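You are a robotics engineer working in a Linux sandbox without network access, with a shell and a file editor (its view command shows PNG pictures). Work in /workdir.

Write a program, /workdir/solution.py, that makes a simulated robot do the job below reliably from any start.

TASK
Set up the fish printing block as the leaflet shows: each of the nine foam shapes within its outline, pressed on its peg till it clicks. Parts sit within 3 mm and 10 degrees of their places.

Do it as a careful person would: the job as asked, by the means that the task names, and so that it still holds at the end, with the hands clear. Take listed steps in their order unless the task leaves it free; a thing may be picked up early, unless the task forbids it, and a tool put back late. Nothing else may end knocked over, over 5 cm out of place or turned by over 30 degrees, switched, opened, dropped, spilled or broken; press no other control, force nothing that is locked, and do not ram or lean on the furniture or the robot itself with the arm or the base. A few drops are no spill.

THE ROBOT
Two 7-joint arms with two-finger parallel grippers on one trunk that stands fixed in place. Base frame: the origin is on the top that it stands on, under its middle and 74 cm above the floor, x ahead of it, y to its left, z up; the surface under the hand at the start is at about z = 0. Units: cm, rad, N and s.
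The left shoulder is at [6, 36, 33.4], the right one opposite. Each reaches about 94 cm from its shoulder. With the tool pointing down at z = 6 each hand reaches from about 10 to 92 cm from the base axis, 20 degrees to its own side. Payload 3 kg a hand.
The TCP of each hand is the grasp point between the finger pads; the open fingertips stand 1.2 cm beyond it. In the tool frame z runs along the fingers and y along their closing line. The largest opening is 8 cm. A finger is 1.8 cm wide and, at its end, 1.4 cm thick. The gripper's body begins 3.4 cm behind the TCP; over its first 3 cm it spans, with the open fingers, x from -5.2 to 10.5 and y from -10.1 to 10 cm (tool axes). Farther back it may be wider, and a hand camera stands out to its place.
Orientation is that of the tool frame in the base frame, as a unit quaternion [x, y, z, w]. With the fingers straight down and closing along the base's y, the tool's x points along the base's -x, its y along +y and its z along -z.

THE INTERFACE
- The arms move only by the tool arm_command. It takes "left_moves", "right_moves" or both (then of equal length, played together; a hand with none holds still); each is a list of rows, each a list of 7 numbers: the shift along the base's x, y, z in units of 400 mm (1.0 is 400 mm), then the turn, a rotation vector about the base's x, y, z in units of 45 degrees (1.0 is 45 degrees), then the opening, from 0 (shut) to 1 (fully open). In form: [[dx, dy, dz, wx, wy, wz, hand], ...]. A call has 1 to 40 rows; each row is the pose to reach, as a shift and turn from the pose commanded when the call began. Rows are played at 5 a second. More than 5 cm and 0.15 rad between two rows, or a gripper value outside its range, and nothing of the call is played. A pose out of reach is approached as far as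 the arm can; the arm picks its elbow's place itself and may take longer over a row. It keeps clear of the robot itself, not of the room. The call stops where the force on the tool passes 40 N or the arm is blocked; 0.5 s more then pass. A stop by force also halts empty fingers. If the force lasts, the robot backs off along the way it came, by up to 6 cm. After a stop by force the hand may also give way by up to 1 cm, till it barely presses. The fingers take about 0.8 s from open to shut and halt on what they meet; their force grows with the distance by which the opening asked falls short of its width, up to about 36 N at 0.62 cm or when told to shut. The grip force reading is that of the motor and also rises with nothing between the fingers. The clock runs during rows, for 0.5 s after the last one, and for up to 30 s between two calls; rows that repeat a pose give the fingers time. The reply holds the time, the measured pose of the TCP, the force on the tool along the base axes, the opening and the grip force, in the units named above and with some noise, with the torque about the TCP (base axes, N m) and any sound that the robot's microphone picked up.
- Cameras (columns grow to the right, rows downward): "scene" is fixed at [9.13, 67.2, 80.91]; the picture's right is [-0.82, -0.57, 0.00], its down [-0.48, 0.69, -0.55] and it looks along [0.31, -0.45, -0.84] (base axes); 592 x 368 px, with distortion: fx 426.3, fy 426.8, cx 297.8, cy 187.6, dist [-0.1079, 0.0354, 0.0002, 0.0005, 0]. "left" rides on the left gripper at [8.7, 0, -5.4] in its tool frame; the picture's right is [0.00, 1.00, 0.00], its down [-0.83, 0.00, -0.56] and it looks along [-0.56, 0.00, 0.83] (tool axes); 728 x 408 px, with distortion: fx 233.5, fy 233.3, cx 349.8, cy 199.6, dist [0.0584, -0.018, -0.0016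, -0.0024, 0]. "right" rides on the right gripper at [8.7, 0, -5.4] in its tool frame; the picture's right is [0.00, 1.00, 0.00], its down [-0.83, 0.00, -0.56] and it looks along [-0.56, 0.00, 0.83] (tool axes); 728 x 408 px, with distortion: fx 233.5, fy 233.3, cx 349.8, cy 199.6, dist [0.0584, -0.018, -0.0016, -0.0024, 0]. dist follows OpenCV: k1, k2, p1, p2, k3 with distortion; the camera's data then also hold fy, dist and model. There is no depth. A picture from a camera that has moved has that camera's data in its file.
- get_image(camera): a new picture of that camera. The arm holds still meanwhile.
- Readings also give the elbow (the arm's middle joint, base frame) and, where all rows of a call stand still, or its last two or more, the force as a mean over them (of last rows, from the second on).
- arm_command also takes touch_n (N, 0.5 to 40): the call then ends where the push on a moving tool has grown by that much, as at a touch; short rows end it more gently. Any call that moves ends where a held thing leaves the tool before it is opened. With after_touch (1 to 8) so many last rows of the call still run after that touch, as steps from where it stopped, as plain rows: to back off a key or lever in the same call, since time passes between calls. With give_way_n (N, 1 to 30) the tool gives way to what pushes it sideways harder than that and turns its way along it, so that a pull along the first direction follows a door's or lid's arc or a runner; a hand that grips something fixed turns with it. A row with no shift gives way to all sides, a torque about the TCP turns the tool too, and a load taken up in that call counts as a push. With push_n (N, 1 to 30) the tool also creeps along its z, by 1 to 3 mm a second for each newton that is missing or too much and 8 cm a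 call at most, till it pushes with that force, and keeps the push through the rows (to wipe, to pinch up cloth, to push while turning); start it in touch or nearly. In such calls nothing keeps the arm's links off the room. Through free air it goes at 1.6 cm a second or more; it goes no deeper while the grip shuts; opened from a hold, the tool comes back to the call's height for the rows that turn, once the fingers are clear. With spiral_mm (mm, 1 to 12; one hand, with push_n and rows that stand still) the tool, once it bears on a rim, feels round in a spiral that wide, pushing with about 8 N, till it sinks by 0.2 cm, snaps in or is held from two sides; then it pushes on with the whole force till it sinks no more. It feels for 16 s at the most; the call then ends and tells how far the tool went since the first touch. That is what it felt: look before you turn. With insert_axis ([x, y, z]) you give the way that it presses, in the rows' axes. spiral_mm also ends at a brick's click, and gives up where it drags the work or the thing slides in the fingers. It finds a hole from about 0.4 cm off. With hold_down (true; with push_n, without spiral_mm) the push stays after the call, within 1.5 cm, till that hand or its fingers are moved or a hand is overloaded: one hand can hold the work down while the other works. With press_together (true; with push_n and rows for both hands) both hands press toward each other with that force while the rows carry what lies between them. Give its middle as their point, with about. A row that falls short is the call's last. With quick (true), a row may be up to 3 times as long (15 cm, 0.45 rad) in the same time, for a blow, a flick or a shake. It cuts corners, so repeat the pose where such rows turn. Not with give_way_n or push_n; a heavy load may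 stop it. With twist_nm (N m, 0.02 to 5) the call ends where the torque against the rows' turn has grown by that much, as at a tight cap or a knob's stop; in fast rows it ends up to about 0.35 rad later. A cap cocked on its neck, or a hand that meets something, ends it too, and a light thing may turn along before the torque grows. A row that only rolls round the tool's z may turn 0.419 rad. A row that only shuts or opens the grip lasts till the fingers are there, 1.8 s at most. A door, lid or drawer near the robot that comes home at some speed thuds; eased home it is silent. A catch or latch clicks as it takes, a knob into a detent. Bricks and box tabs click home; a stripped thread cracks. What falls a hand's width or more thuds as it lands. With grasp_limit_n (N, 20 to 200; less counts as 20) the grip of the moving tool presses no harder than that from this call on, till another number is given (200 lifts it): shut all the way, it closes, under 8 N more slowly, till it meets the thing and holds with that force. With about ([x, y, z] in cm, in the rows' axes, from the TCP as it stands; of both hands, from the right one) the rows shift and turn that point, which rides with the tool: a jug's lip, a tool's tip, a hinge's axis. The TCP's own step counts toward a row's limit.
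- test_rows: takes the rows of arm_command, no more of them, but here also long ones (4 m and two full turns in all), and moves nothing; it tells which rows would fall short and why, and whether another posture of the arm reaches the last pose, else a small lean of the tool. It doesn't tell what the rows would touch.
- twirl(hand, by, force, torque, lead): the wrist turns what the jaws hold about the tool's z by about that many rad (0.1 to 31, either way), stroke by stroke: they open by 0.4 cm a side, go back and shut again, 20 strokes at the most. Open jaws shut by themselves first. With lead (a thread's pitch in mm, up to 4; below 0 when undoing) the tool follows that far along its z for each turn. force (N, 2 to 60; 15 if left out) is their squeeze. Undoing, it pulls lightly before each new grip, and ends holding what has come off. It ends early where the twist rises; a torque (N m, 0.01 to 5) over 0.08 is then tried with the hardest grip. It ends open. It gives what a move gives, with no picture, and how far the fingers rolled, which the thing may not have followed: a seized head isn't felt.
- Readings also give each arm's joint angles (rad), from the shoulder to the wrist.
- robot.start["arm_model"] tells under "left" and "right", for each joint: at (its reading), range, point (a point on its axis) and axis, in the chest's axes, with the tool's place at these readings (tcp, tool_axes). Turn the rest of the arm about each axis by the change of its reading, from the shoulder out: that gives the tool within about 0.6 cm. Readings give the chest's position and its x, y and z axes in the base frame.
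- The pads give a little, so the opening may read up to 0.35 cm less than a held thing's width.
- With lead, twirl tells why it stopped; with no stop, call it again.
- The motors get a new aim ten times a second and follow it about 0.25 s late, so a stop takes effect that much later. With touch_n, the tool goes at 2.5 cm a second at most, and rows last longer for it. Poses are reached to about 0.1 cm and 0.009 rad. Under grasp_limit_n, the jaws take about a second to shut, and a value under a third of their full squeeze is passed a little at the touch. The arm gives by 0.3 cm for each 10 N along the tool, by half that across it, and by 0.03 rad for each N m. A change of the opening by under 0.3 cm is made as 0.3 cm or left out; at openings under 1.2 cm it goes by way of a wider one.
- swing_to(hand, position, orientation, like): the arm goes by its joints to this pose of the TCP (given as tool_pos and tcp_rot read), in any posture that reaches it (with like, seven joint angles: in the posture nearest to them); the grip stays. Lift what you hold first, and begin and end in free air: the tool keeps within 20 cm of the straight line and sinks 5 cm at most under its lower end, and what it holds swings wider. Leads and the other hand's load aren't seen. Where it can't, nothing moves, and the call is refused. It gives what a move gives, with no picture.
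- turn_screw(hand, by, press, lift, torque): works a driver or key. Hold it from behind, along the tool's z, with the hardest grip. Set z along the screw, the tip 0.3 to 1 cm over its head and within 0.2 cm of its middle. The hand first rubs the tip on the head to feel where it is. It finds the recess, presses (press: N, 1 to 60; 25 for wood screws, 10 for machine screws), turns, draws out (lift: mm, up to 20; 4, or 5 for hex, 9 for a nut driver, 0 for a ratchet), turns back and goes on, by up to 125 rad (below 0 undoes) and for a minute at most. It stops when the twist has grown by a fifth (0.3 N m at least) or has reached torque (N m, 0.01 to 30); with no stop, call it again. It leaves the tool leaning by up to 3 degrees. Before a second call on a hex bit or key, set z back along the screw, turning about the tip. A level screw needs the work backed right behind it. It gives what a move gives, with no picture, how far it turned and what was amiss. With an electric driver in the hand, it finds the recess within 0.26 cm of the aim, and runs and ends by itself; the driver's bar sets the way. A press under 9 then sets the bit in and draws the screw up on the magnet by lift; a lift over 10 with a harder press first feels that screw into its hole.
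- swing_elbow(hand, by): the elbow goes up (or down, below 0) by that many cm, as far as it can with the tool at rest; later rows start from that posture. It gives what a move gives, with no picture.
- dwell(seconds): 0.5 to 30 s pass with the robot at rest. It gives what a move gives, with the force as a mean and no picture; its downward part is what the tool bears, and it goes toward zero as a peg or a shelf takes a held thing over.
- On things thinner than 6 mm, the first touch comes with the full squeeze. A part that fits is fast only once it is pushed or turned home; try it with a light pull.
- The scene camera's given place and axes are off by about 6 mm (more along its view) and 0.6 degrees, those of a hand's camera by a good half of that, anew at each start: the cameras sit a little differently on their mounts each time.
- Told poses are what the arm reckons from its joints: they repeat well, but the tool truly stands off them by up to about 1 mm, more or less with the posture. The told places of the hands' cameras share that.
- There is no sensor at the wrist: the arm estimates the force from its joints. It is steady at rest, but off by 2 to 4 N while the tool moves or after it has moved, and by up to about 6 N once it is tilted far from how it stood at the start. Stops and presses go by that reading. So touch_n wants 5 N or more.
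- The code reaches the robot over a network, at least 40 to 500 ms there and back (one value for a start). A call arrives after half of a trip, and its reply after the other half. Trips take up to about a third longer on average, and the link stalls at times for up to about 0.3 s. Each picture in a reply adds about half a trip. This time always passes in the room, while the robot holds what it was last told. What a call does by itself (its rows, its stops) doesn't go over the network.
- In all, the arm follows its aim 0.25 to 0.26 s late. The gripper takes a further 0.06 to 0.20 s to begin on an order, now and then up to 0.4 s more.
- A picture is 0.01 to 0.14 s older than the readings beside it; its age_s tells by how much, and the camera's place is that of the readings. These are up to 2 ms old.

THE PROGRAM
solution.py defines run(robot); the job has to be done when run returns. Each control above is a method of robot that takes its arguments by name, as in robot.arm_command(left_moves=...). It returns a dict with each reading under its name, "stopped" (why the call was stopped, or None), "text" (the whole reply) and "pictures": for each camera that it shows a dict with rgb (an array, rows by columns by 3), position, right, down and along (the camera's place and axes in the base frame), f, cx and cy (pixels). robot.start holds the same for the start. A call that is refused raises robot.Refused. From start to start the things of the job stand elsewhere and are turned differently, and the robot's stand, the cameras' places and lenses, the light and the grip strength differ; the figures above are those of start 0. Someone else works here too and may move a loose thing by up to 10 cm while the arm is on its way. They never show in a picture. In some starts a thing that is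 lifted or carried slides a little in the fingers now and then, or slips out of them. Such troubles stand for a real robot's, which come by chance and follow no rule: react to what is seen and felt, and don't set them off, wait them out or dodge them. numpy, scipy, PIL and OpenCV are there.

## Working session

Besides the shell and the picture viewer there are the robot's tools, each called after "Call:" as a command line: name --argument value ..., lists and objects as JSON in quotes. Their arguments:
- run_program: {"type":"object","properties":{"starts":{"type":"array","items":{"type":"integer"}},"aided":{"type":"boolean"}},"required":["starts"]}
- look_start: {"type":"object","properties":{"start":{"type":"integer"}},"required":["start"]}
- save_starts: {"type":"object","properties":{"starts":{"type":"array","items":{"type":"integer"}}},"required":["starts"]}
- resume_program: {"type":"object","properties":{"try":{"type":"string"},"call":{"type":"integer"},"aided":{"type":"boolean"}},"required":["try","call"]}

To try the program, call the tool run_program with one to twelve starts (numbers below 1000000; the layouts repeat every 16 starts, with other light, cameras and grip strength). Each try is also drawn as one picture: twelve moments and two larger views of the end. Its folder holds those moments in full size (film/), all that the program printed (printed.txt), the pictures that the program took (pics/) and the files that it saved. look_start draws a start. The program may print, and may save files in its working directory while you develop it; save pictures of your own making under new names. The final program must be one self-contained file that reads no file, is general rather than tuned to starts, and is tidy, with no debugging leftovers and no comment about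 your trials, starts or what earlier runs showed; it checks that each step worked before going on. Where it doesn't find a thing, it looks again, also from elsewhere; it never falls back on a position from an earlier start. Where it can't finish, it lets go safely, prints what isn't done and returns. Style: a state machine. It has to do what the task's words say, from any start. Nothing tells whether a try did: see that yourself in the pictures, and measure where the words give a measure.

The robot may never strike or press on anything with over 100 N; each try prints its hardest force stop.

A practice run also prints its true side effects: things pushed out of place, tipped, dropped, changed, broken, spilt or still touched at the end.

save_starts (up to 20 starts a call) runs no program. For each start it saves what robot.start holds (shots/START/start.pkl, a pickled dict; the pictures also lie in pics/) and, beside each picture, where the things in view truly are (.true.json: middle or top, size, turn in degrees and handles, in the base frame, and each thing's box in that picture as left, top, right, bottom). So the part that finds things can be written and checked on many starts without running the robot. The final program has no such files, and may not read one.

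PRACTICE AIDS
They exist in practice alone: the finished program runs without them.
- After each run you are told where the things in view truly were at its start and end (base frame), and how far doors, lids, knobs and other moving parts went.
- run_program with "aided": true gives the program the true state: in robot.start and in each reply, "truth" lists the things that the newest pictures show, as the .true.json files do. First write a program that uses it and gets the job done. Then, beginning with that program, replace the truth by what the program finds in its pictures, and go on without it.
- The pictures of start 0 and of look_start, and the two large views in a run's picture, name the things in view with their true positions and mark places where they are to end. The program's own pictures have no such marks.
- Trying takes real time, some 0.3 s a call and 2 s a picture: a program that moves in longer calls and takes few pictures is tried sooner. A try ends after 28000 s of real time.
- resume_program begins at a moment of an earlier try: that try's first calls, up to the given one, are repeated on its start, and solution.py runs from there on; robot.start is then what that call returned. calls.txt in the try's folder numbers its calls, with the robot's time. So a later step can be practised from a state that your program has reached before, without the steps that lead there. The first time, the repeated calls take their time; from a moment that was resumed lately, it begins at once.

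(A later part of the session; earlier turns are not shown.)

```bash
cd /workdir; head -330 dev/p5_job.py
```

```text
# ---------------------------------------------------------------------------------------------
# The job
# ---------------------------------------------------------------------------------------------

# How far a fit may shift (x, y, z) and turn (about x, y, z) a pose.
LYING = (1.0, 1.0, 0, 0, 0, 0.2)
FREE = (0.3, 0.3, 0.3, 0.1, 0.1, 0.1)
BLOCK_DRIFT = (0.5, 0.5, 0.05, 0.001, 0.001, 0.02)
BLOCK_UNKNOWN = (1.0, 1.0, 1.0, 0.01, 0.01, 0.05)

# Views of a thing: distance, yaw and tilt in degrees. Views of the table: spot (y is outward), distance, tilt.
CALIBRATION_VIEWS = [(21, 0, 34), (17, -60, 10), (17, 60, 10), (16, 0, 0)]
EXAMINING_VIEWS = [(22, 0, 34), (21, -80, 0), (21, 80, 0), (21, 180, 0), (21, 0, 0), (24, -130, 10), (24, 130, 10)]
SURVEY_VIEWS = [((48, 14), 50, 0), ((28, 18), 48, 34)]
FURTHER_VIEWS = [((45, 35), 45, 15), ((25, 0), 42, 34), ((52, 0), 45, 10), ((30, 45), 42, 34), ((62, 38), 40, 20)]

CARRY_HEIGHT = BOARD_HEIGHT + THICKNESS + 1.3
SWING_HEIGHT = 11.5
NUDGES = [(0, 0), (0, 0), *circle(0, 0, 0.11, 6)[[0, 3, 1, 4, 2, 5]]]
PRESS_FORCE = 30.0
MOST_EFFORT = 40


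class Job:
    """A state machine: each state is a method that returns the next state."""

    def __init__(self, robot):
        self.link = Link(robot)
        self.arms = [Arm(self.link, side) for side in ("left", "right")]
        self.table = Table(self.arms)
        self.views = {arm: [] for arm in self.arms}
        self.to_do = list(PLACES)
        self.pressed = []
        self.effort = 0
        self.inspections = 0
        self.plan = None
        self.pull = None
        self.held = None
        self.goal = None
        self.nudges = []

    def run(self):
        state = self.clear_hands
        while state:
            self.state_name = state.__name__  # DEV
            self.note(state.__name__)  # DEV
            try:
                state = state()
            except Exception as setback:
                if not isinstance(setback, Setback): import traceback; print("Setback BUG", traceback.format_exc())  # DEV
                self.note(f"Setback in {state.__name__}: {setback}")
                self.effort += 1
                state = self.recover if self.effort < MOST_EFFORT + 10 and state != self.finish else None
        missing = [place.shape.name for place in PLACES if place not in self.table.covered]
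        self.note("Not done: " + ", ".join(missing) if missing else "All nine shapes are pressed home.")

    def note(self, text):
        print(f"{self.link.readings['t']:6.1f} s  {text}")

    @property
    def place(self):
        return self.to_do[0]

    @property
    def held_part(self):
        return Part(self.plan.part.shape, self.arm.pose @ self.held, sure=False)

    # Moving about

    @staticmethod
    def checked(reply):
        if reply["stopped"]:
            raise Setback(reply["stopped"])
        return reply

    def reach(self, tool, **options):
        """Moves in a straight line, and makes sure that the tool arrives."""
        self.checked(self.arm.move(tool, **options))
        if not self.arm.is_at(tool):
            raise Setback("the arm fell short")

    def swing(self, end):
        """Swings to a posture in short legs. Gives whether the robot took the last one."""
        legs = int(np.max(np.abs(end - self.arm.joints) / (1.2, 1.0, 1.2, 1.0, 1.2, 1.2, 2.5))) + 1
        for joints in np.linspace(self.arm.joints, end, legs + 1)[1:]:
            try:
                taken = self.checked(self.arm.swing(joints))
            except Refusal:
                taken = None
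        return taken is not None

    def travel(self, goal):
        for roundabout in (False, True, True):
            route = self.table.route(self.arm, goal, roundabout)
            if route and all(self.swing(end) for end in route):
                return
        raise Setback("no free way")

    def travel_over(self, stance, move):
        """Goes above a stance, and keeps in mind if it cannot."""
        try:
            move(stance.above)
        except Setback:
            if self.held is None or self.arm.opening > 1.0:
                self.arm.unreached.append(stance.tool)
            raise

    def level_way(self, goal, height):
        """Poses for a level carry at that height to under a posture's pose, or None if the way is not free."""
        arm = self.arm
        way = np.linspace(arm.joints, goal, 121)
        poses = arm.chain.forward(way)[0]
        poses[:, :2, 3] += np.linspace(arm.pose[:2, 3] - poses[0, :2, 3], np.zeros(2), len(way))
        poses[:, 2, 3] = height
        postures = [arm.chain.follow(joints, pose) for joints, pose in zip(way[::6], poses[::6])]
        if any(joints is None for joints in postures) or np.ptp(poses[:, 2, :3], axis=0).max() > 0.25:
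            return None
        clearances = self.table.clearance(arm, np.array(postures))
        if clearances.min() < min(2.0, clearances[0] - 0.3, clearances[-1] - 0.3):
            return None
        steps = [max(np.linalg.norm(b[:3, 3] - a[:3, 3]) / 3.0, np.linalg.norm(turn_of(inverse(a) @ b)) / 0.1)
                 for a, b in zip(poses, poses[1:])]
        return poses[np.r_[np.searchsorted(np.cumsum(steps), np.arange(1, sum(steps))) + 1, len(way) - 1]]

    def lift(self):
        """Raises the held part just clear of all that is on the table."""
        part = self.held_part
        tops = [top + 1.0 for _, top in self.table.loose_prisms()]
        self.checked(self.arm.rise(max([self.table.level + CARRY_HEIGHT] + tops) - part.shape.lowest(part.pose)))

    def glide(self, goal):
        """Carries a part low and level to under a posture's pose where the way allows it; else swings there."""
        arm = self.arm
        rows = self.level_way(goal, arm.pose[2, 3])
        if rows is not None:
            for stretch in np.array_split(rows, len(rows) // 22 + 1):
                self.checked(arm.play([arm.twist_to(pose) for pose in stretch]))
                if not arm.is_at(stretch[-1], 1.0, 0.05):
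                    break
            at_ease = arm.chain.awkwardness(arm.joints) < arm.chain.awkwardness(goal) + 1.5
            if arm.is_at(rows[-1]) and at_ease and self.table.clearance(arm, arm.joints) > 1.0:
                return
        self.note("no glide" if rows is None else "glide fell short")  # DEV
        self.checked(arm.rise(SWING_HEIGHT - arm.pose[2, 3]))
        self.travel(goal)

    def park(self):
        if np.abs(self.arm.joints - self.arm.rest).max() > 0.3:
            self.travel(self.arm.rest)

    def use(self, arm):
        if arm is not self.arm:
            self.park()
            self.arm = arm
        if self.table.block is not None:
            self.table.block[2, 3] = arm.level + BOARD_HEIGHT

    def arms_for(self, point):
        """The arms that may go to look at a point, the better one first."""
        if self.held is not None:
            return [self.arm]
        return sorted(self.arms, key=lambda arm: abs(np.linalg.norm(point[:2] - arm.chain.shoulder[:2]) - 48)
                      - 15 * (arm is self.arm))

    # Looking

    def look_at(self, point, distance, yaw=0, tilt=34):
        """A picture of a point from about the given side, or None if the arm cannot look there."""
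        away = unit(np.r_[point[:2] - self.arm.chain.shoulder[:2], 0])
        for shift, turn in ((0, 0), (0, 25), (0, -25), (4, 0), (-4, 0), (4, 30), (4, -30), (8, 0), (-8, 0), (14, 0)):
            tool = viewing_pose(point + shift * away, distance, np.radians(yaw + turn), np.radians(tilt))
            stance = self.table.stance(self.arm, tool)
            if stance and stance.cost < 2.5 and self.table.route(self.arm, stance.joints):
                self.travel_over(stance, self.travel)
                return self.arm.look()
        return None

    def overview(self, spot, distance, tilt):
        return self.look_at(np.array([spot[0], spot[1] * self.arm.outward, 0.0]), distance, tilt=tilt)

    def track_block(self, view):
        """Measures the block's pose anew. Gives whether it shows near where it was."""
        marks = BlockMarks(self.table.covered)
        pose = marks.track(view, self.table.block, BLOCK_DRIFT)
        if pose is None:
            pose = marks.track(view, marks.search(view, self.table.block, 1.5)[1], BLOCK_DRIFT)
        if pose is not None:
            self.note(f"block moved {(inverse(self.table.block) @ pose)[:3, 3].round(2)}")  # DEV
            self.table.block = flat_pose(*pose[:3, 3], yaw_of(pose))
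        return pose is not None

    def lock_on_block(self, view, rough):
        """The block's pose from a rough one that may be a half turn off, or None."""
        marks = BlockMarks(self.table.covered)
        for height in (0, -0.7, 0.7, -1.4, 1.4, -2.1, 2.1)[:1 if self.arm.calibrated else None]:
            _, pose = max((marks.search(view, rough @ flat_pose(z=height, yaw=turn), 2.0) for turn in (0, np.pi)),
                          key=lambda result: result[0])
            pose = marks.track(view, pose, BLOCK_DRIFT if self.arm.calibrated else BLOCK_UNKNOWN)
            if pose is not None:
                return pose
        return None

    def measure_held(self, view):
        """Measures how the part sits in the hand. Gives whether it shows there."""
        part = self.held_part
        share, pose = best_fit([view], part.shape, [raised(part.pose, -slide) for slide in (0, 0.3, 0.6)], FREE)
        self.note(f"held: share {share:.2f} {(inverse(part.pose) @ pose)[:3, 3].round(2)} {np.degrees(turn_of(inverse(part.pose) @ pose)).round(1)}")  # DEV
        if share > 0.3:
            self.held = inverse(self.arm.pose) @ pose
        return share > 0.3

    def sits_well(self):
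        return poses_agree(self.plan.part.shape.turned_like(self.held, inverse(self.plan.grip.tool)),
                           inverse(self.plan.grip.tool), 0.9, 0.2)

    def is_on_peg(self, part):
        off = part.shape.turned_like(inverse(self.table.block @ self.place.pose) @ part.pose, np.eye(4))
        centred = np.linalg.norm(off[:2, 3]) < 0.35 and np.linalg.norm(turn_of(off)) < 0.2
        return centred and off[2, 3] < PEG_HEIGHT - 0.15

    def part_at_place(self):
        seated = Part(self.place.shape, self.table.block @ self.place.pose)
        return min((part for part in self.table.loose if part.shape is seated.shape), key=seated.distance)

    # States: getting ready

    def clear_hands(self):
        for arm in self.arms:
            arm.move(raised(flat_pose(-3) @ arm.pose, max(LEAFLET_HEIGHT + 11 - arm.pose[2, 3], 0)))
        return self.survey

    def survey(self):
        for viewpoints in [SURVEY_VIEWS] + [[viewpoint] for viewpoint in FURTHER_VIEWS]:
            for arm in self.arms[::-1]:
                self.use(arm)
                self.views[arm] += filter(None, (self.overview(*viewpoint) for viewpoint in viewpoints))
            views = [view for arm in self.arms[::-1] for view in self.views[arm]]
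            self.table.leaflet = find_leaflet([view for view in views if view.pose[0, 2] > 0.3])
            block = next((pose for pose in map(find_block, views[::-1]) if pose is not None), None)
            if self.table.leaflet is not None and block is not None:
                self.table.block = block
                for arm in self.arms:
                    arm.table_tint = np.mean([view.table_tint for view in self.views[arm]], axis=0)
                return self.calibrate
        self.note("The block or the leaflet was not found.")
        return self.finish

    def calibrate(self):
        """Fits a hand camera's mount to pictures of the block from several sides."""
        arm = next((arm for arm in [self.arm] + self.arms if not arm.calibrated), None)
        if arm is None:
            return self.choose
        self.use(arm)
        views, poses = [], []
        for count, viewpoint in enumerate(CALIBRATION_VIEWS, 1):
            view = self.look_at(self.table.block[:3, 3], *viewpoint)
            pose = self.lock_on_block(view, self.table.block) if view else None
            if pose is not None:
                views.append(view)
                poses.append(pose)
            if len(views) < count - 1:
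                raise Setback("the block does not show where it was")
        mount, block, misfit = calibrate(views, poses, BlockMarks(), arm.mount)
        self.note(f"mount {(inverse(arm.mount) @ mount)[:3, 3].round(2)} level {block[2, 3] - BOARD_HEIGHT:.2f} misfit {misfit:.2f} views {len(views)}")  # DEV
        if misfit > 0.7:
            raise Setback("the pictures of the block do not agree")
        arm.mount, arm.level, arm.calibrated, self.table.block = mount, block[2, 3] - BOARD_HEIGHT, True, block
        for view in self.views[arm] + views:
            view.pose = view.tool @ mount
            self.table.observe(view)
        return self.calibrate

    def locate(self):
        """Finds the block anew, from far and then from near."""
        last = self.table.block[:3, 3]
        for arm in self.arms_for(last):
            self.use(arm)
            for shift, distance in (((0, 0), 38), ((0, 12), 46), ((0, -12), 46), ((8, 0), 50)):
                far = self.look_at(last + (*shift, 0), distance)
                rough = find_block(far) if far else None
                near = self.look_at(rough[:3, 3], *CALIBRATION_VIEWS[0]) if rough is not None else None
                pose = self.lock_on_block(near, raised(rough, arm.level)) if near else None
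                if pose is None:
                    continue
                self.note(f"block found {(inverse(self.table.block) @ pose)[:3, 3].round(2)}")  # DEV
                self.table.block = flat_pose(*pose[:2, 3], arm.level + BOARD_HEIGHT, yaw_of(pose))
                if self.held is not None:
                    return self.lay_aside
                for view in (far, near) if arm.calibrated else ():
                    self.table.observe(view)
                return self.calibrate
        raise Setback("the block is nowhere to be seen")

    def pull_block(self):
        """Slides the block a little by a free peg, so that the hands can get at all of them."""
        arm, stance, shift = self.pull
        self.use(arm)
        self.travel_over(stance, self.travel)
        in_block = inverse(self.table.block) @ stance.tool
        if not self.track_block(arm.look()):
            raise Setback("the block is no longer where it was")
        tool = self.table.block @ in_block
        arm.asked_opening = PEG_OPENING
        self.reach(raised(tool, 2.5), step=1.0)
        self.reach(tool, step=0.5, touch_n=10)
        arm.set_opening(0.0)
        stopped = abs(arm.opening - PEG_WIDTH) > 0.3 or arm.move(flat_pose(*shift) @ tool, step=0.3)["stopped"]
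        arm.set_opening(PEG_OPENING)
        if stopped:
            raise Setback("the block has not come along")
        self.table.block = flat_pose(*shift) @ self.table.block
        self.checked(arm.rise(SWING_HEIGHT - arm.pose[2, 3]))
        arm.set_opening(FULL_OPENING)
        return self.locate

    # States: fetching a part

    def choose(self):
        if not self.to_do:
            return self.inspect
        self.effort += 1
        if self.effort > MOST_EFFORT:
            return self.finish
        parts = [part for part in self.table.loose if part.shape is self.place.shape]
        if not parts:
            return self.search
        if not all(part.sure for part in parts):
```

```bash
cd /workdir; tail -n +331 dev/p5_job.py
```

```text
            return self.examine
        if any(map(self.is_on_peg, parts)):
            return self.return_to_peg
        self.pull = None if self.table.reaches(self.to_do) else self.table.pulling_plan(self.to_do)
        if self.pull:
            self.note(f"The block is pulled by {self.pull[2].round(1)} at {self.pull[1].tool[:2, 3].round(1)}")  # DEV
            return self.pull_block
        astray = [part for part in parts if not part.upright or part.pose[2, 3] > self.table.level + 0.4]
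        self.plan = self.table.plan_for(astray or parts, self.place)
        if self.plan is None:
            for part in parts:
                part.sure = False
            raise Setback(f"no way to take the {self.place.shape.name}")
        self.note(f"{self.plan.part.shape.name}: {self.plan.arm.side} aside {self.plan.aside} at {self.plan.part.pose[:3, 3].round(1)} grip {self.plan.grip.cost:.1f} leans {np.arctan2(-self.plan.pick.tool[2, 0], -self.plan.pick.tool[2, 2]):.2f} {np.arctan2(-self.plan.put.tool[2, 0], -self.plan.put.tool[2, 2]) if self.plan.put else 9:.2f}")  # DEV
        return self.approach

    def search(self):
        for viewpoints in (SURVEY_VIEWS[::-1], FURTHER_VIEWS):
            for arm in sorted(self.arms, key=lambda arm: arm is not self.arm):
                self.use(arm)
                for view in filter(None, (self.overview(*viewpoint) for viewpoint in viewpoints)):
                    self.table.observe(view)
                    if any(part.shape is self.place.shape for part in self.table.loose):
                        return self.choose
        self.effort += MOST_EFFORT // 3
        raise Setback(f"the {self.place.shape.name} is nowhere to be seen")

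    def examine(self):
        """Looks at a part from several sides to learn how it lies."""
        shape = self.place.shape
        part = next(part for part in self.table.loose if part.shape is shape and not part.sure)
        views, patches = [], []
        for arm, viewpoint in product(self.arms_for(part.middle), EXAMINING_VIEWS):
            if len(views) < 4 - (arm is not self.arm):
                self.use(arm)
                view = self.look_at(part.middle, *viewpoint)
                patch = self.table.patch_near(view, shape, part.middle) if view else None
                if patch:
                    views.append(view)
                    patches.append(patch)
        self.table.loose.remove(part)
        if len(views) < 2:
            raise Setback(f"the {shape.name} is no longer where it was")
        share, pose = fit_tumbled(views, shape, patches)
        self.note(f"examined: views {len(views)} share {share:.2f} at {carry(pose, shape.middle).round(2)} tilt {np.degrees(tilt_of(pose)):.0f} low {shape.lowest(pose):.2f}")  # DEV
        if share < 0.3:
            raise Setback(f"it does not show how the {shape.name} lies")
        resting = shape.settled(pose, self.table.level)
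        self.table.loose.append(Part(shape, resting if poses_agree(pose, resting, 0.3, 0.07) else pose))
        return self.choose

    def approach(self):
        """Goes above the part and measures once more where it lies."""
        plan, table, shape = self.plan, self.table, self.plan.part.shape
        self.use(plan.arm)
        self.travel_over(plan.pick, self.travel)
        if self.arm.opening < FULL_OPENING - 0.3:
            self.arm.set_opening(FULL_OPENING)
        view = self.arm.look()
        table.loose.remove(plan.part)
        table.observe(view)
        part = min((part for part in table.loose if part.shape is shape), key=plan.part.distance, default=None)
        if part is None or part.distance(plan.part) > 3.0:
            self.note(f"The {shape.name} is no longer where it was.")
            return self.choose
        if plan.part.upright and abs(plan.part.pose[2, 3] - table.level) < 0.4:
            starts = [flat_pose(*pose[:2, 3], table.level, yaw_of(pose)) for pose in (part.pose, plan.part.pose)]
            share, pose = best_fit([view], shape, starts, LYING)
            part.sure = share > 0.55
        else:
            share, pose = fit_edges([view], shape, plan.part.pose, FREE)
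            part.sure = share > 0.3 and poses_agree(pose, plan.part.pose, 0.8, 0.25)
            pose = plan.part.pose
        part.sure &= socket_doubt(view, shape, pose) < 0.6
        self.note(f"lying: sure {part.sure} share {share:.2f} socket {socket_doubt(view, shape, pose):.2f}")  # DEV
        if not part.sure:
            return self.choose
        part.pose = shape.turned_like(pose, plan.pick.tool @ inverse(plan.grip.tool))
        if plan.put is None:
            plan.part = part
            return self.topple
        tool = part.pose @ plan.grip.tool
        plan.opening, room = table.opening_for(part, plan.grip, tool)
        joints = self.arm.chain.follow(plan.pick.joints, tool)
        reachable = joints is not None and table.clearance(self.arm, joints) >= 0
        if not poses_agree(tool, plan.pick.tool, 2.0, 0.3) or room < 0.1 or not reachable:
            return self.choose
        plan.part, plan.pick.tool = part, tool
        return self.grasp

    def descend(self):
        """Brings the fingers down beside the part."""
        plan = self.plan
        top = carry(plan.part.pose, plan.part.shape.corners)[:, 2].max()
        self.arm.asked_opening = plan.opening
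        self.reach(raised(plan.pick.tool, max(top + 3.0 - plan.pick.tool[2, 3], 3.0)), step=1.5)
        plan.part.sure = False
        self.reach(plan.pick.tool, step=0.8, touch_n=10)

    def topple(self):
        """Tips the part over with shut fingers that press lightly on its top and follow its arc."""
        arm, part = self.arm, self.plan.part
        arc, fallen = tipping(part)
        self.descend()
        self.checked(arm.play([np.r_[spot - arc[0] - (0, 0, 0.25), 0, 0, 0] for spot in arc]))
        part.pose = fallen
        self.checked(arm.rise(PICK_HOVER))
        arm.set_opening(FULL_OPENING)
        self.table.observe(arm.look())
        return self.choose

    def grasp(self):
        arm, plan = self.arm, self.plan
        self.descend()
        arm.set_opening(0.0)
        if not (plan.grip.width - 0.5 if plan.grip.firm else 1.2) < arm.opening < plan.grip.width + 0.5:
            raise Setback(f"the fingers shut to {arm.opening:.1f} cm, not {plan.grip.width:.1f}")
        self.held = inverse(arm.pose) @ plan.part.pose
        self.table.loose.remove(plan.part)
        self.nudges = list(NUDGES)
        return self.carry

    def carry(self):
        self.lift()
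        self.travel_over(self.plan.put, self.glide)
        return self.set_down if self.plan.aside else self.align

    def set_down(self):
        arm, tool = self.arm, self.plan.put.tool
        for _ in range(3):
            if arm.pose[2, 3] > tool[2, 3] + 0.8 and arm.opening > 1.0:
                arm.move(tool, step=0.5, touch_n=7)
        return self.let_go

    def let_go(self):
        part = self.held_part
        self.arm.set_opening(min(self.arm.opening + 1.0, FULL_OPENING))
        self.held = None
        part.pose = part.shape.settled(part.pose, self.table.level)
        part.sure = part.upright
        self.table.loose.append(part)
        self.checked(self.arm.rise(PICK_HOVER))
        return self.choose

    # States: fitting a part

    def tool_over_peg(self, height):
        return raised(self.goal, height) @ inverse(self.held)

    def align(self):
        """Brings the socket over the peg, by pictures that show both the part and the block."""
        arm = self.arm
        for _ in range(4):
            view = arm.look()
            if not self.measure_held(view) or not self.sits_well():
                raise Setback("the part has slid too far in the fingers")
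            if not self.track_block(view):
                self.note("The block is no longer where it was.")
                self.checked(arm.rise(SWING_HEIGHT - arm.pose[2, 3]))
                return self.locate
            self.goal = self.place.shape.turned_like(self.table.block @ self.place.pose, self.held_part.pose)
            tool = self.tool_over_peg(THICKNESS + 0.5)
            if arm.is_at(raised(tool, 0.5), 0.7, 0.04):
                return self.lower
            self.reach(raised(tool, 0.5))
        raise Setback("the part does not come to rest over its peg")

    def lower(self):
        arm = self.arm
        nudge = flat_pose(*arm.pose[:2, :2] @ self.nudges.pop(0))
        self.reach(nudge @ self.tool_over_peg(THICKNESS + 0.5))
        self.reach(nudge @ self.tool_over_peg(PEG_HEIGHT + 0.4), step=0.5)
        stopped = arm.move(nudge @ self.tool_over_peg(RELEASE_HEIGHT), step=0.15)["stopped"]
        gap = self.held_part.pose[2, 3] - self.goal[2, 3]
        self.note(f"lowered {(inverse(self.goal) @ self.held_part.pose)[:3, 3].round(2)} push {arm.push:.1f}")  # DEV
        if stopped or gap > PEG_HEIGHT - 0.08:
            if not self.nudges:
                raise Setback("the part does not go on its peg")
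            self.checked(arm.rise(THICKNESS + 1.3 - gap))
            return self.align
        arm.set_opening(arm.opening + RELEASE_OPENING)
        self.table.loose.append(self.held_part)
        self.held = None
        self.reach(raised(arm.pose, 2.0), step=1.0)
        arm.asked_opening = FULL_OPENING
        self.reach(raised(arm.pose, 4.0))
        return self.check_seat

    def return_to_peg(self):
        """Goes above a part that already sits on its peg."""
        options = [(cost, arm, put) for arm, grip in product(self.arms, firm_grips(self.place.shape))
                   for cost, put in self.table.puts(arm, self.place, grip)]
        if not options:
            raise Setback("no way to the peg")
        _, arm, put = min(options, key=lambda option: option[0] + (option[1] is not self.arm))
        self.use(arm)
        self.travel_over(put, self.travel)
        arm.set_opening(FULL_OPENING)
        self.part_at_place().sure = False
        if not self.track_block(arm.look()):
            raise Setback("the block is no longer where it was")
        return self.press

    def check_seat(self):
        view, place = self.arm.look(), self.place
        if not self.track_block(view):
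            raise Setback("the block is no longer where it was")
        self.note(f"seat: {shows_at(view, place.shape, raised(self.table.block @ place.pose, 0.1)):.2f}")  # DEV
        if shows_at(view, place.shape, raised(self.table.block @ place.pose, 0.1)) < 0.75:
            raise Setback("the part is not on its peg")
        return self.press

    def press(self):
        """Presses on the part's top with shut fingers, step by step, till it clicks."""
        arm = self.arm
        seat = self.table.block @ self.place.pose
        top = tool_pose(carry(seat, (0, 0, THICKNESS + FINGER_REACH)), yaw_of(arm.pose @ DOWN))
        arm.asked_opening = 0.0
        self.reach(raised(top, 2.0), step=0.7)
        heard = [arm.move(top, step=0.3, touch_n=10).get("heard")]
        if arm.pose[2, 3] - top[2, 3] > PEG_HEIGHT - 0.08:
            raise Setback("the part stands on top of its peg")
        for _ in range(14):
            stopped = self.link.readings["stopped"] and len(heard) > 1
            if any(heard) or stopped or arm.push > PRESS_FORCE or arm.pose[2, 3] < top[2, 3] - 0.5:
                break
            heard.append(arm.play([np.array([0, 0, -0.16, 0, 0, 0])]).get("heard"))
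        height = arm.pose[2, 3] - top[2, 3]
        self.note(f"pressed: {heard[-1]} push {arm.push:.1f} height {height:.2f}")  # DEV
        arm.move(raised(arm.pose, 1.5), step=0.5)
        arm.asked_opening = FULL_OPENING
        arm.rise(top[2, 3] + PUT_HOVER - arm.pose[2, 3])
        pressed_before = self.place in self.pressed
        self.pressed.append(self.place)
        if not -0.5 < height < 0.3 or not (any(heard) or pressed_before):
            raise Setback("the part has not clicked home")
        self.table.loose.remove(self.part_at_place())
        self.table.covered.append(self.to_do.pop(0))
        self.effort = 0
        return self.choose

    # States: setbacks and the end

    def recover(self):
        """Gets the hand out into the open, with the part if it still has it."""
        arm = self.arm
        if self.held is not None and arm.opening > 1.0:
            return self.lay_aside
        if arm.asked_opening == 0 and arm.opening > 1.0:
            arm.set_opening(min(arm.opening + RELEASE_OPENING, FULL_OPENING))
        self.held = None
        arm.rise(max(SWING_HEIGHT + 3 - arm.pose[2, 3], 1.0))
        arm.set_opening(FULL_OPENING)
        if self.effort >= MOST_EFFORT:
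            return self.finish
        if arm.calibrated:
            self.table.observe(arm.look())
        return self.survey if self.table.block is None else self.locate

    def lay_aside(self):
        """Takes the held part to the bare table; failing that, lowers it where it is."""
        arm, plan = self.arm, self.plan
        self.effort += 1
        if self.effort <= MOST_EFFORT + 2:
            grip = Grip(inverse(self.held), arm.opening, 0.0)
            _, put = self.table.put_aside(arm, plan.part, grip, arm.joints, self.place)
            if put:
                plan.put, plan.aside = put, True
                return self.carry
        arm.move(raised(arm.pose, self.table.level - plan.part.shape.lowest(self.held_part.pose)), step=0.5, touch_n=7)
        return self.let_go

    def inspect(self):
        """Looks over the block; a shape that is not in its outline is taken up again."""
        self.inspections += 1
        view = self.look_at(self.table.block[:3, 3], 24)
        if view is None or not self.track_block(view):
            if self.inspections > 3:
                return self.finish
            raise Setback("the block is no longer where it was")
        self.note(" ".join(f"{shows_at(view, place.shape, self.table.block @ place.pose):.2f}" for place in PLACES))  # DEV
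        for place in list(self.table.covered):
            if shows_at(view, place.shape, self.table.block @ place.pose) < 0.7:
                self.note(f"The {place.shape.name} does not show in its outline.")
                self.table.covered.remove(place)
        if self.inspections < 3:
            self.to_do = [place for place in PLACES if place not in self.table.covered]
            self.table.observe(view)
        return self.choose if self.to_do else self.finish

    def finish(self):
        self.park()


def run(robot):
    Job(robot).run()
```

```bash
cd /workdir; cat dev/w7.py; cat dev/u10.py; cat dev/wrapper.py; cat dev/inject.py; ls runs | tail -20
```

```text
from data import *
class Rr: pass
for d in sorted(glob.glob('/workdir/runs/01[5-9]*')+glob.glob('/workdir/runs/02[016]*')):
    try: start,log=pickle.load(open(d+'/log.pkl','rb'))
    except Exception: continue
    r=Rr(); r.start=start; L=m.Link(r); arms={h:m.Arm(L,h) for h in('left','right')}
    lo=np.full(3,999.); hi=-lo; lo0=None
    for n,k,r in [(0,0,start)]+log:
        if isinstance(r,str) or 't' not in r: continue
        for h,a in arms.items():
            b=a.chain.balls(np.array(r[h+'_joint angles'])); lo=np.minimum(lo,(b-m.RADII[:,None]).min(0)); hi=np.maximum(hi,(b+m.RADII[:,None]).max(0))
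        if lo0 is None: lo0,hi0=lo,hi
    print(d[-11:],'x %.0f..%.0f y %.0f..%.0f z..%.0f'%(lo[0],hi[0],lo[1],hi[1],hi[2]),'| start x %.0f..%.0f y %.0f..%.0f'%(lo0[0],hi0[0],lo0[1],hi0[1]),'| scene',np.array(start['pictures']['scene']['position']).round(), arms['left'].chain.shoulder[:2])
import pickle,numpy as np,sys,glob
np.set_printoptions(precision=2,suppress=True,linewidth=220)
import main as m
class R: pass
rows=[]
for run in sorted(glob.glob('/workdir/runs/01[3-9]*/log.pkl')+glob.glob('/workdir/runs/0[2-9]*/log.pkl')):
    s,l=pickle.load(open(run,'rb'))
    if 'arm_model' not in s: continue
    r0=R(); r0.start=s; link=m.Link(r0); arms={h:m.Arm(link,h) for h in ('left','right')}
    seen=set()
    for i,(n,k,r) in enumerate(l):
        if n=='swing_to' and 'like' in k:
            a=arms[k['hand']]; o=arms['left' if a.side=='right' else 'right']
            key=tuple(np.round(k['like'],1))
            if key not in seen: rows.append(dict(refused=isinstance(r,str),run=run[14:25],i=i,side=a.side,start=a.joints,like=np.array(k['like']),other=o.joints,end=None if isinstance(r,str) else np.array(r[a.side+'_joint angles']),pos=np.array(k['position']),chain=a.chain,ochain=o.chain))
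            seen.add(key)
        if not isinstance(r,str): link.readings.update(r)
pickle.dump(rows,open('swings.pkl','wb'))
def pairs(x,n=3):
    b=x['chain'].balls(x['like']); f=np.vstack([x['ochain'].balls(x['other']),m.STAND_BALLS[:,:3],b[:9]]); rf=np.r_[m.RADII,m.STAND_BALLS[:,3],m.RADII[:9]]
    d=np.linalg.norm(b[:,None]-f,axis=2)-m.RADII[:,None]-rf; d[:9]=99; d[:17,-9:]=99
    return [(int(i),int(j),float(round(d[i,j],1))) for i,j in zip(*np.unravel_index(np.argsort(d.ravel())[:n],d.shape))]
print(len(m.RADII))
for x in sorted(rows,key=lambda x:pairs(x)[0][2]):
    if (x['refused'] or pairs(x)[0][2]<2.0): print('REF' if x['refused'] else 'ok ',x['run'],x['i'],x['side'][0],x['pos'].round(),x['like'],pairs(x),'' if x['refused'] else np.abs(x['end']-x['like']).max().round(2))
import sys, io, contextlib, re; sys.path.insert(0, '/workdir/dev')
import main
from rec import Rec
import inject
def run(robot):
    robot=Rec(robot,False); out=io.StringIO()
    try:
        with contextlib.redirect_stdout(out):
            robot.job=main.Job(robot); inject.install(robot); robot.job.run()
    finally:
        robot.save(); open('notes.txt','w').write(out.getvalue())
        L=[re.sub(r'\s+',' ',l).replace('Setback in ','')[:85] for l in out.getvalue().split('\n') if re.search('Setback|REFUSED|The |All nine|Not done|INJECT',l) and 'injected' not in l]
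        print('\n'.join(L if len(L)<11 else L[:6]+[f'.. {len(L)} lines']+L[-3:]))
import numpy as np, json, os, time
import main as m
def install(robot):
    path='/workdir/dev/scenario.json'
    if not os.path.exists(path): return
    kinds=json.load(open(path)); job=robot.job
    seed=int(np.asarray(robot.start['pictures']['left']['rgb'],np.int64).sum()%100000); rng=np.random.default_rng(seed)
    when={int(k):str(rng.choice(kinds['kinds'])) for k in rng.choice(kinds.get('places',list(range(9))),kinds['n'],replace=False)}
    def drop(kind):
        a=job.arm; a.set_opening(8.0); a.play(np.zeros((3,6))); a.set_opening(0.0)
        print('INJECT',kind,job.place.shape.name,a.pose[:3,3].round())
        raise m.Setback('injected drop')
    def hook(name,kw):
        if not job.to_do or not all(a.calibrated for a in job.arms): return
        k=m.PLACES.index(job.place); kind=when.get(k); st=job.state_name; a=job.arm; T=job.table
        if kind=='block' and st=='align':
            del when[k]
            a.move(m.flat_pose(*rng.uniform(-3.5,3.5,2),rng.uniform(0,2))@a.pose); drop(kind)
        if kind=='peg' and st=='align':
            del when[k]
            a.move(m.flat_pose(*rng.uniform(-.8,.8,2),0)@a.pose); drop(kind)
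        if kind in('side','flip','high') and st=='carry' and job.held is not None and a.pose[2,3]>4.5:
            del when[k]
            for _ in range(3000):
                spot=(rng.uniform(20,50),rng.uniform(-40,40),rng.uniform(12,17) if kind!='high' else rng.uniform(15,30))
                if kind!='high' and min(m.polygon_distance(p,np.array(spot)) for p,_ in T.obstacles())<3: continue
                lean={'side':1.4,'flip':1.95,'high':rng.uniform(0,.7)}[kind]*rng.choice([-1,1])
                s=T.stance(a,m.tool_pose(spot,rng.uniform(-3.2,3.2),lean))
                if s and s.cost<4 and T.clearance(a,s.joints,travelling=True)>1: break
            else: return
            a.rise(m.SWING_HEIGHT-a.pose[2,3]); job.travel(s.joints)
            a.set_opening(8.0); a.play(np.zeros((3,6))); a.set_opening(0.0)
            print('INJECT',kind,job.place.shape.name,a.pose[:3,3].round())
            a.rise(12); job.travel(a.rest); raise m.Setback('injected drop')
    robot.hook=hook
    choose=job.choose
    shove=[kinds.get('shove')]
    def choose2():
        if shove[0] and job.to_do:
            shove[0]=False; T=job.table
            def shifts(places):
                rim=m.footprint(T.block,m.BOARD); trial=m.copy(T)
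                for _ in range(400):
                    d=rng.uniform(3,9); t=rng.uniform(0,6.3); s=np.array([d*np.cos(t),d*np.sin(t)]); trial.block=m.flat_pose(*s)@T.block
                    border=m.at_height(m.edge_samples(rim+s,1.0,0.0)[0],0)
                    if T.robot_distance(border).min()>0 and T.leaflet_distance(border).min()>1 and all(m.polygon_gap(rim+k*s,p)>0.3 for p,_ in T.loose_prisms() for k in(.5,1)) and not trial.reaches(places): yield s
            T.helpful_shifts=shifts; job.pull=T.pulling_plan(job.to_do); del T.helpful_shifts
            if job.pull: print('INJECT shove',job.pull[2].round(1)); return job.pull_block
        if job.to_do and when.get(m.PLACES.index(job.place))=='belief':
            del when[m.PLACES.index(job.place)]; d=rng.uniform(2,10); t=rng.uniform(0,6.3)
            job.table.block=m.flat_pose(d*np.cos(t),d*np.sin(t))@job.table.block@m.flat_pose(yaw=rng.uniform(-.3,.3)); print('INJECT belief',job.place.shape.name,round(d,1))
        return choose()
    choose2.__name__='choose'; job.choose=choose2
019_start43
019_start44
019_start45
019_start46
020_start41
020_start50
020_start51
020_start52
020_start53
020_start54
021_start50
021_start51
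021_start53
022_start50
023_start51
024_start51
025_start51
026_start47
026_start49
026_start53
```

View /workdir/start0/pics/000_scene.png

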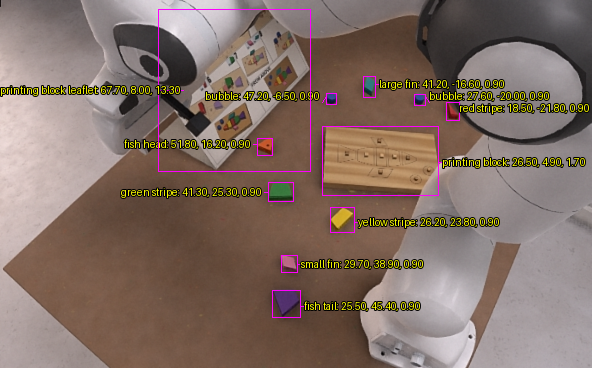

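```bash
cd /workdir; ls runs/026_start47 runs/026_start47/film; cd dev; python w7.py; cat show.py
```

```text
runs/026_start47:
calls.txt
film
film.png
log.pkl
notes.txt
pics
printed.txt
snaps.pkl
solution.py

runs/026_start47/film:
00_0s.png
01_52s.png
02_96s.png
03_154s.png
04_246s.png
05_342s.png
06_523s.png
07_700s.png
08_869s.png
09_1168s.png
10_1399s.png
11_1663s.png
/015_start2 x -17..70 y -62..62 z..80 | start x -5..61 y -49..49 | scene [ 9. 71. 74.] [ 6. 36.]
/015_start3 x -17..70 y -62..62 z..80 | start x -3..70 y -49..49 | scene [  7.  -0. 107.] [ 5.98 36.  ]
/015_start4 x -17..73 y -62..65 z..80 | start x -6..65 y -54..49 | scene [ -5.  -3. 105.] [ 6.01 36.  ]
/015_start5 x -17..70 y -62..62 z..80 | start x -7..62 y -48..49 | scene [10. 70. 66.] [ 6.   36.02]
/016_start4 x -17..74 y -62..62 z..80 | start x -6..65 y -54..49 | scene [ -5.  -3. 105.] [ 6.01 36.  ]
/016_start5 x -17..70 y -62..62 z..80 | start x -7..62 y -48..49 | scene [10. 70. 66.] [ 6.   36.02]
017_start10 x -17..71 y -62..62 z..82 | start x -3..71 y -49..49 | scene [ -6.   2. 106.] [ 5.98 36.  ]
017_start15 x -17..72 y -71..62 z..80 | start x -4..72 y -49..49 | scene [  5. -70.  76.] [ 6.   36.01]
/017_start6 x -17..70 y -62..62 z..80 | start x -8..70 y -49..49 | scene [ 13.  -3. 102.] [ 6. 36.]
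/017_start7 x -17..72 y -62..62 z..80 | start x -6..61 y -49..49 | scene [ -1.  21. 101.] [ 6. 36.]
/017_start8 x -17..71 y -65..62 z..80 | start x -4..67 y -49..48 | scene [-7. 27. 94.] [ 6. 36.]
/017_start9 x -17..77 y -62..62 z..80 | start x -12..77 y -55..48 | scene [ 12.  -2. 103.] [ 6. 36.]
019_start34 x -17..71 y -62..62 z..80 | start x -7..70 y -49..49 | scene [ 4. 68. 81.] [ 6.01 35.98]
019_start35 x -17..70 y -62..62 z..80 | start x -3..70 y -49..49 | scene [ 5. 74. 66.] [ 5.98 35.99]
019_start36 x -17..75 y -62..62 z..80 | start x -3..75 y -52..49 | scene [  3.  -1. 107.] [ 6.01 36.  ]
019_start37 x -17..70 y -62..62 z..80 | start x -6..68 y -49..49 | scene [ 14.   2. 104.] [ 6.01 35.99]
019_start38 x -17..66 y -62..62 z..80 | start x -3..66 y -51..49 | scene [-13.  -7. 137.] [ 6.02 35.99]
019_start39 x -17..73 y -62..62 z..80 | start x -6..68 y -49..49 | scene [-9.  1. 89.] [ 6.01 36.  ]
019_start40 x -17..71 y -66..62 z..80 | start x -4..69 y -49..49 | scene [-4. 29. 94.] [ 6.01 36.  ]
019_start41 x -20..64 y -62..62 z..80 | start x -10..64 y -50..48 | scene [17. 56. 69.] [ 6.   36.01]
019_start43 x -17..71 y -63..62 z..80 | start x -11..63 y -52..48 | scene [-13.  24.  97.] [ 5.99 35.99]
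019_start44 x -17..76 y -62..62 z..80 | start x -7..72 y -49..49 | scene [  8. -69.  68.] [ 6.   35.99]
019_start45 x -17..68 y -62..71 z..80 | start x -3..64 y -49..49 | scene [ -5.  -1. 110.] [ 5.99 36.  ]
019_start46 x -17..76 y -62..62 z..80 | start x -6..76 y -49..56 | scene [ 7. 73. 70.] [ 5.99 36.  ]
020_start41 x -17..70 y -62..62 z..81 | start x -10..64 y -50..48 | scene [17. 56. 69.] [ 6.   36.01]
020_start50 x -17..72 y -62..62 z..81 | start x -4..67 y -49..49 | scene [-10.   0.  89.] [ 6.   36.01]
020_start51 x -17..72 y -62..62 z..81 | start x -5..62 y -49..49 | scene [ 12.  -6. 110.] [ 6.   35.99]
020_start52 x -17..74 y -62..62 z..80 | start x -3..71 y -49..49 | scene [ -7.  -2. 104.] [ 6.   35.99]
020_start53 x -17..76 y -69..62 z..81 | start x -4..65 y -49..50 | scene [  7. -63.  75.] [ 6.01 36.  ]
020_start54 x -17..72 y -62..62 z..81 | start x -3..72 y -49..49 | scene [-10.  -0.  88.] [ 6.01 35.99]
021_start50 x -17..73 y -62..63 z..81 | start x -4..67 y -49..49 | scene [-10.   0.  89.] [ 6.   36.01]
021_start51 x -17..74 y -62..62 z..81 | start x -5..62 y -49..49 | scene [ 12.  -6. 110.] [ 6.   35.99]
021_start53 x -17..73 y -62..63 z..81 | start x -4..65 y -49..50 | scene [  7. -63.  75.] [ 6.01 36.  ]
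026_start47 x -17..73 y -87..76 z..81 | start x -6..73 y -49..49 | scene [  8.   3. 106.] [ 6.02 36.  ]
026_start49 x -17..68 y -62..62 z..80 | start x -4..66 y -49..49 | scene [ 10.   0. 108.] [ 6.   36.01]
026_start53 x -18..77 y -80..62 z..110 | start x -4..65 y -49..50 | scene [  7. -63.  75.] [ 6.01 36.  ]
import sys,pickle,cv2,numpy as np
# show.py run idx[:cx,cy,half] ...
run=sys.argv[1]
import glob
run=glob.glob(f'/workdir/runs/{run}*')[0]
start,log=pickle.load(open(run+'/log.pkl','rb'))
ims=[]
for a in sys.argv[2:]:
    i,*crop=a.split(':'); p=list(log[int(i)][2]['pictures'].values())[0]; im=p['rgb'][:,:,::-1].copy()
    if crop:
        cx,cy,h=map(float,crop[0].split(',')); S=240/h
        im=cv2.warpAffine(im,np.array([[S,0,240-S*cx],[0,S,180-S*cy]]),(480,360),flags=cv2.INTER_CUBIC)
    else: im=cv2.copyMakeBorder(cv2.resize(im,(480,269),interpolation=cv2.INTER_AREA),0,91 if any(':' in x for x in sys.argv[2:]) else 0,0,0,0)
    im=cv2.convertScaleAbs(im,alpha=min(2,110/im[:269].mean())); im=cv2.rotate(im,cv2.ROTATE_180); cv2.putText(im,i,(4,16),0,0.6,(0,255,255),2); ims.append(im)
n=min(3,len(ims))
while len(ims)%n: ims.append(ims[0]*0)
cv2.imwrite('/workdir/pics/a.png',np.vstack([np.hstack(ims[k:k+n]) for k in range(0,len(ims),n)]))
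```

View /workdir/runs/026_start47/film.png

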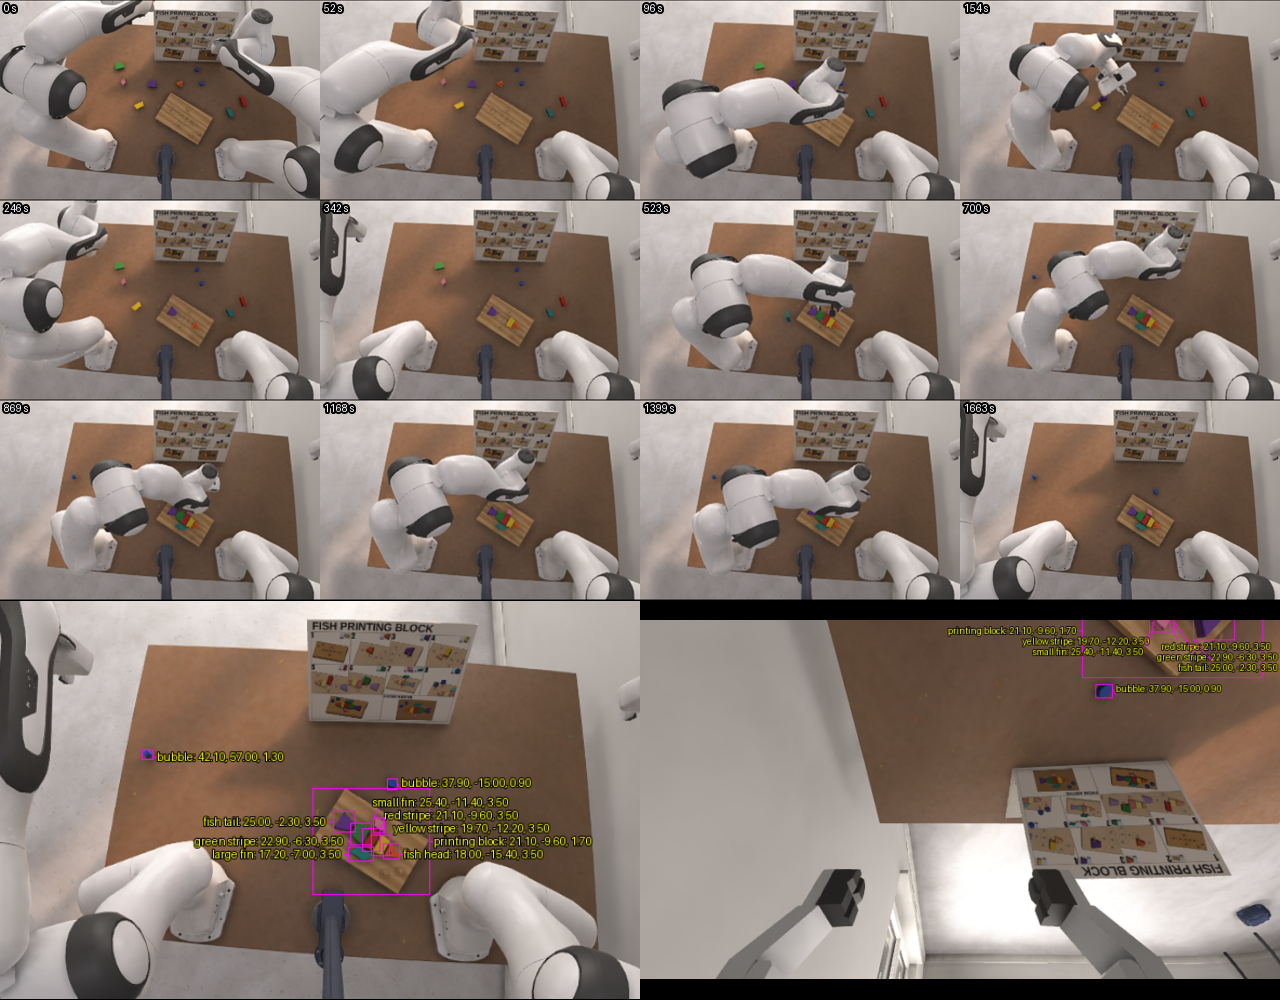

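```bash
cd /workdir; cat runs/026_start47/printed.txt | tail -20; grep -n "Setback\|INJECT\|The " runs/026_start47/notes.txt | cut -c1-200 | head -70
```

```text
INJECT shove [-3.1 -4.7]
 74.2 s The block is pulled by [2.3 3.9] at [23.1 -6.1]
INJECT side tail [33. 3. 13.]
 REFUSED swing_to it found no way there; nothing moved
 REFUSED swing_to it found no way there; nothing moved
 REFUSED swing_to it found no way there; nothing moved
.. 63 lines
 REFUSED swing_to it found no way there; nothing moved
1635.9 s carry: no free way
1663.3 s Not done: bubble, bubble
21:INJECT shove [-3.1 -4.7]
31:  74.2 s  The block is pulled by [2.3 3.9] at [23.1 -6.1]
69:INJECT side tail [33.  3. 13.]
70: 158.9 s  Setback in carry: injected drop
119: 251.5 s  Setback in approach: no free way
169: 362.7 s  Setback in carry: stopped (right hand): the force on the tool passed its limit at 100 N (the readings are from after the stop); the commanded pose is now the measured one
246:INJECT side large fin [38. 21. 17.]
247: 508.7 s  Setback in carry: injected drop
302:INJECT side bubble [39. 17. 13.]
303: 654.3 s  Setback in carry: injected drop
323: 714.9 s  Setback in carry: no free way
340: 801.4 s  Setback in carry: no free way
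358: 879.8 s  Setback in carry: no free way
376: 957.5 s  Setback in carry: no free way
394:1033.8 s  Setback in carry: no free way
411:1108.8 s  Setback in carry: no free way
429:1183.7 s  Setback in carry: no free way
447:1262.9 s  Setback in carry: no free way
464:1338.5 s  Setback in carry: no free way
482:1414.7 s  Setback in carry: no free way
499:1491.2 s  Setback in carry: no free way
517:1566.5 s  Setback in carry: no free way
534:1635.9 s  Setback in carry: no free way
```

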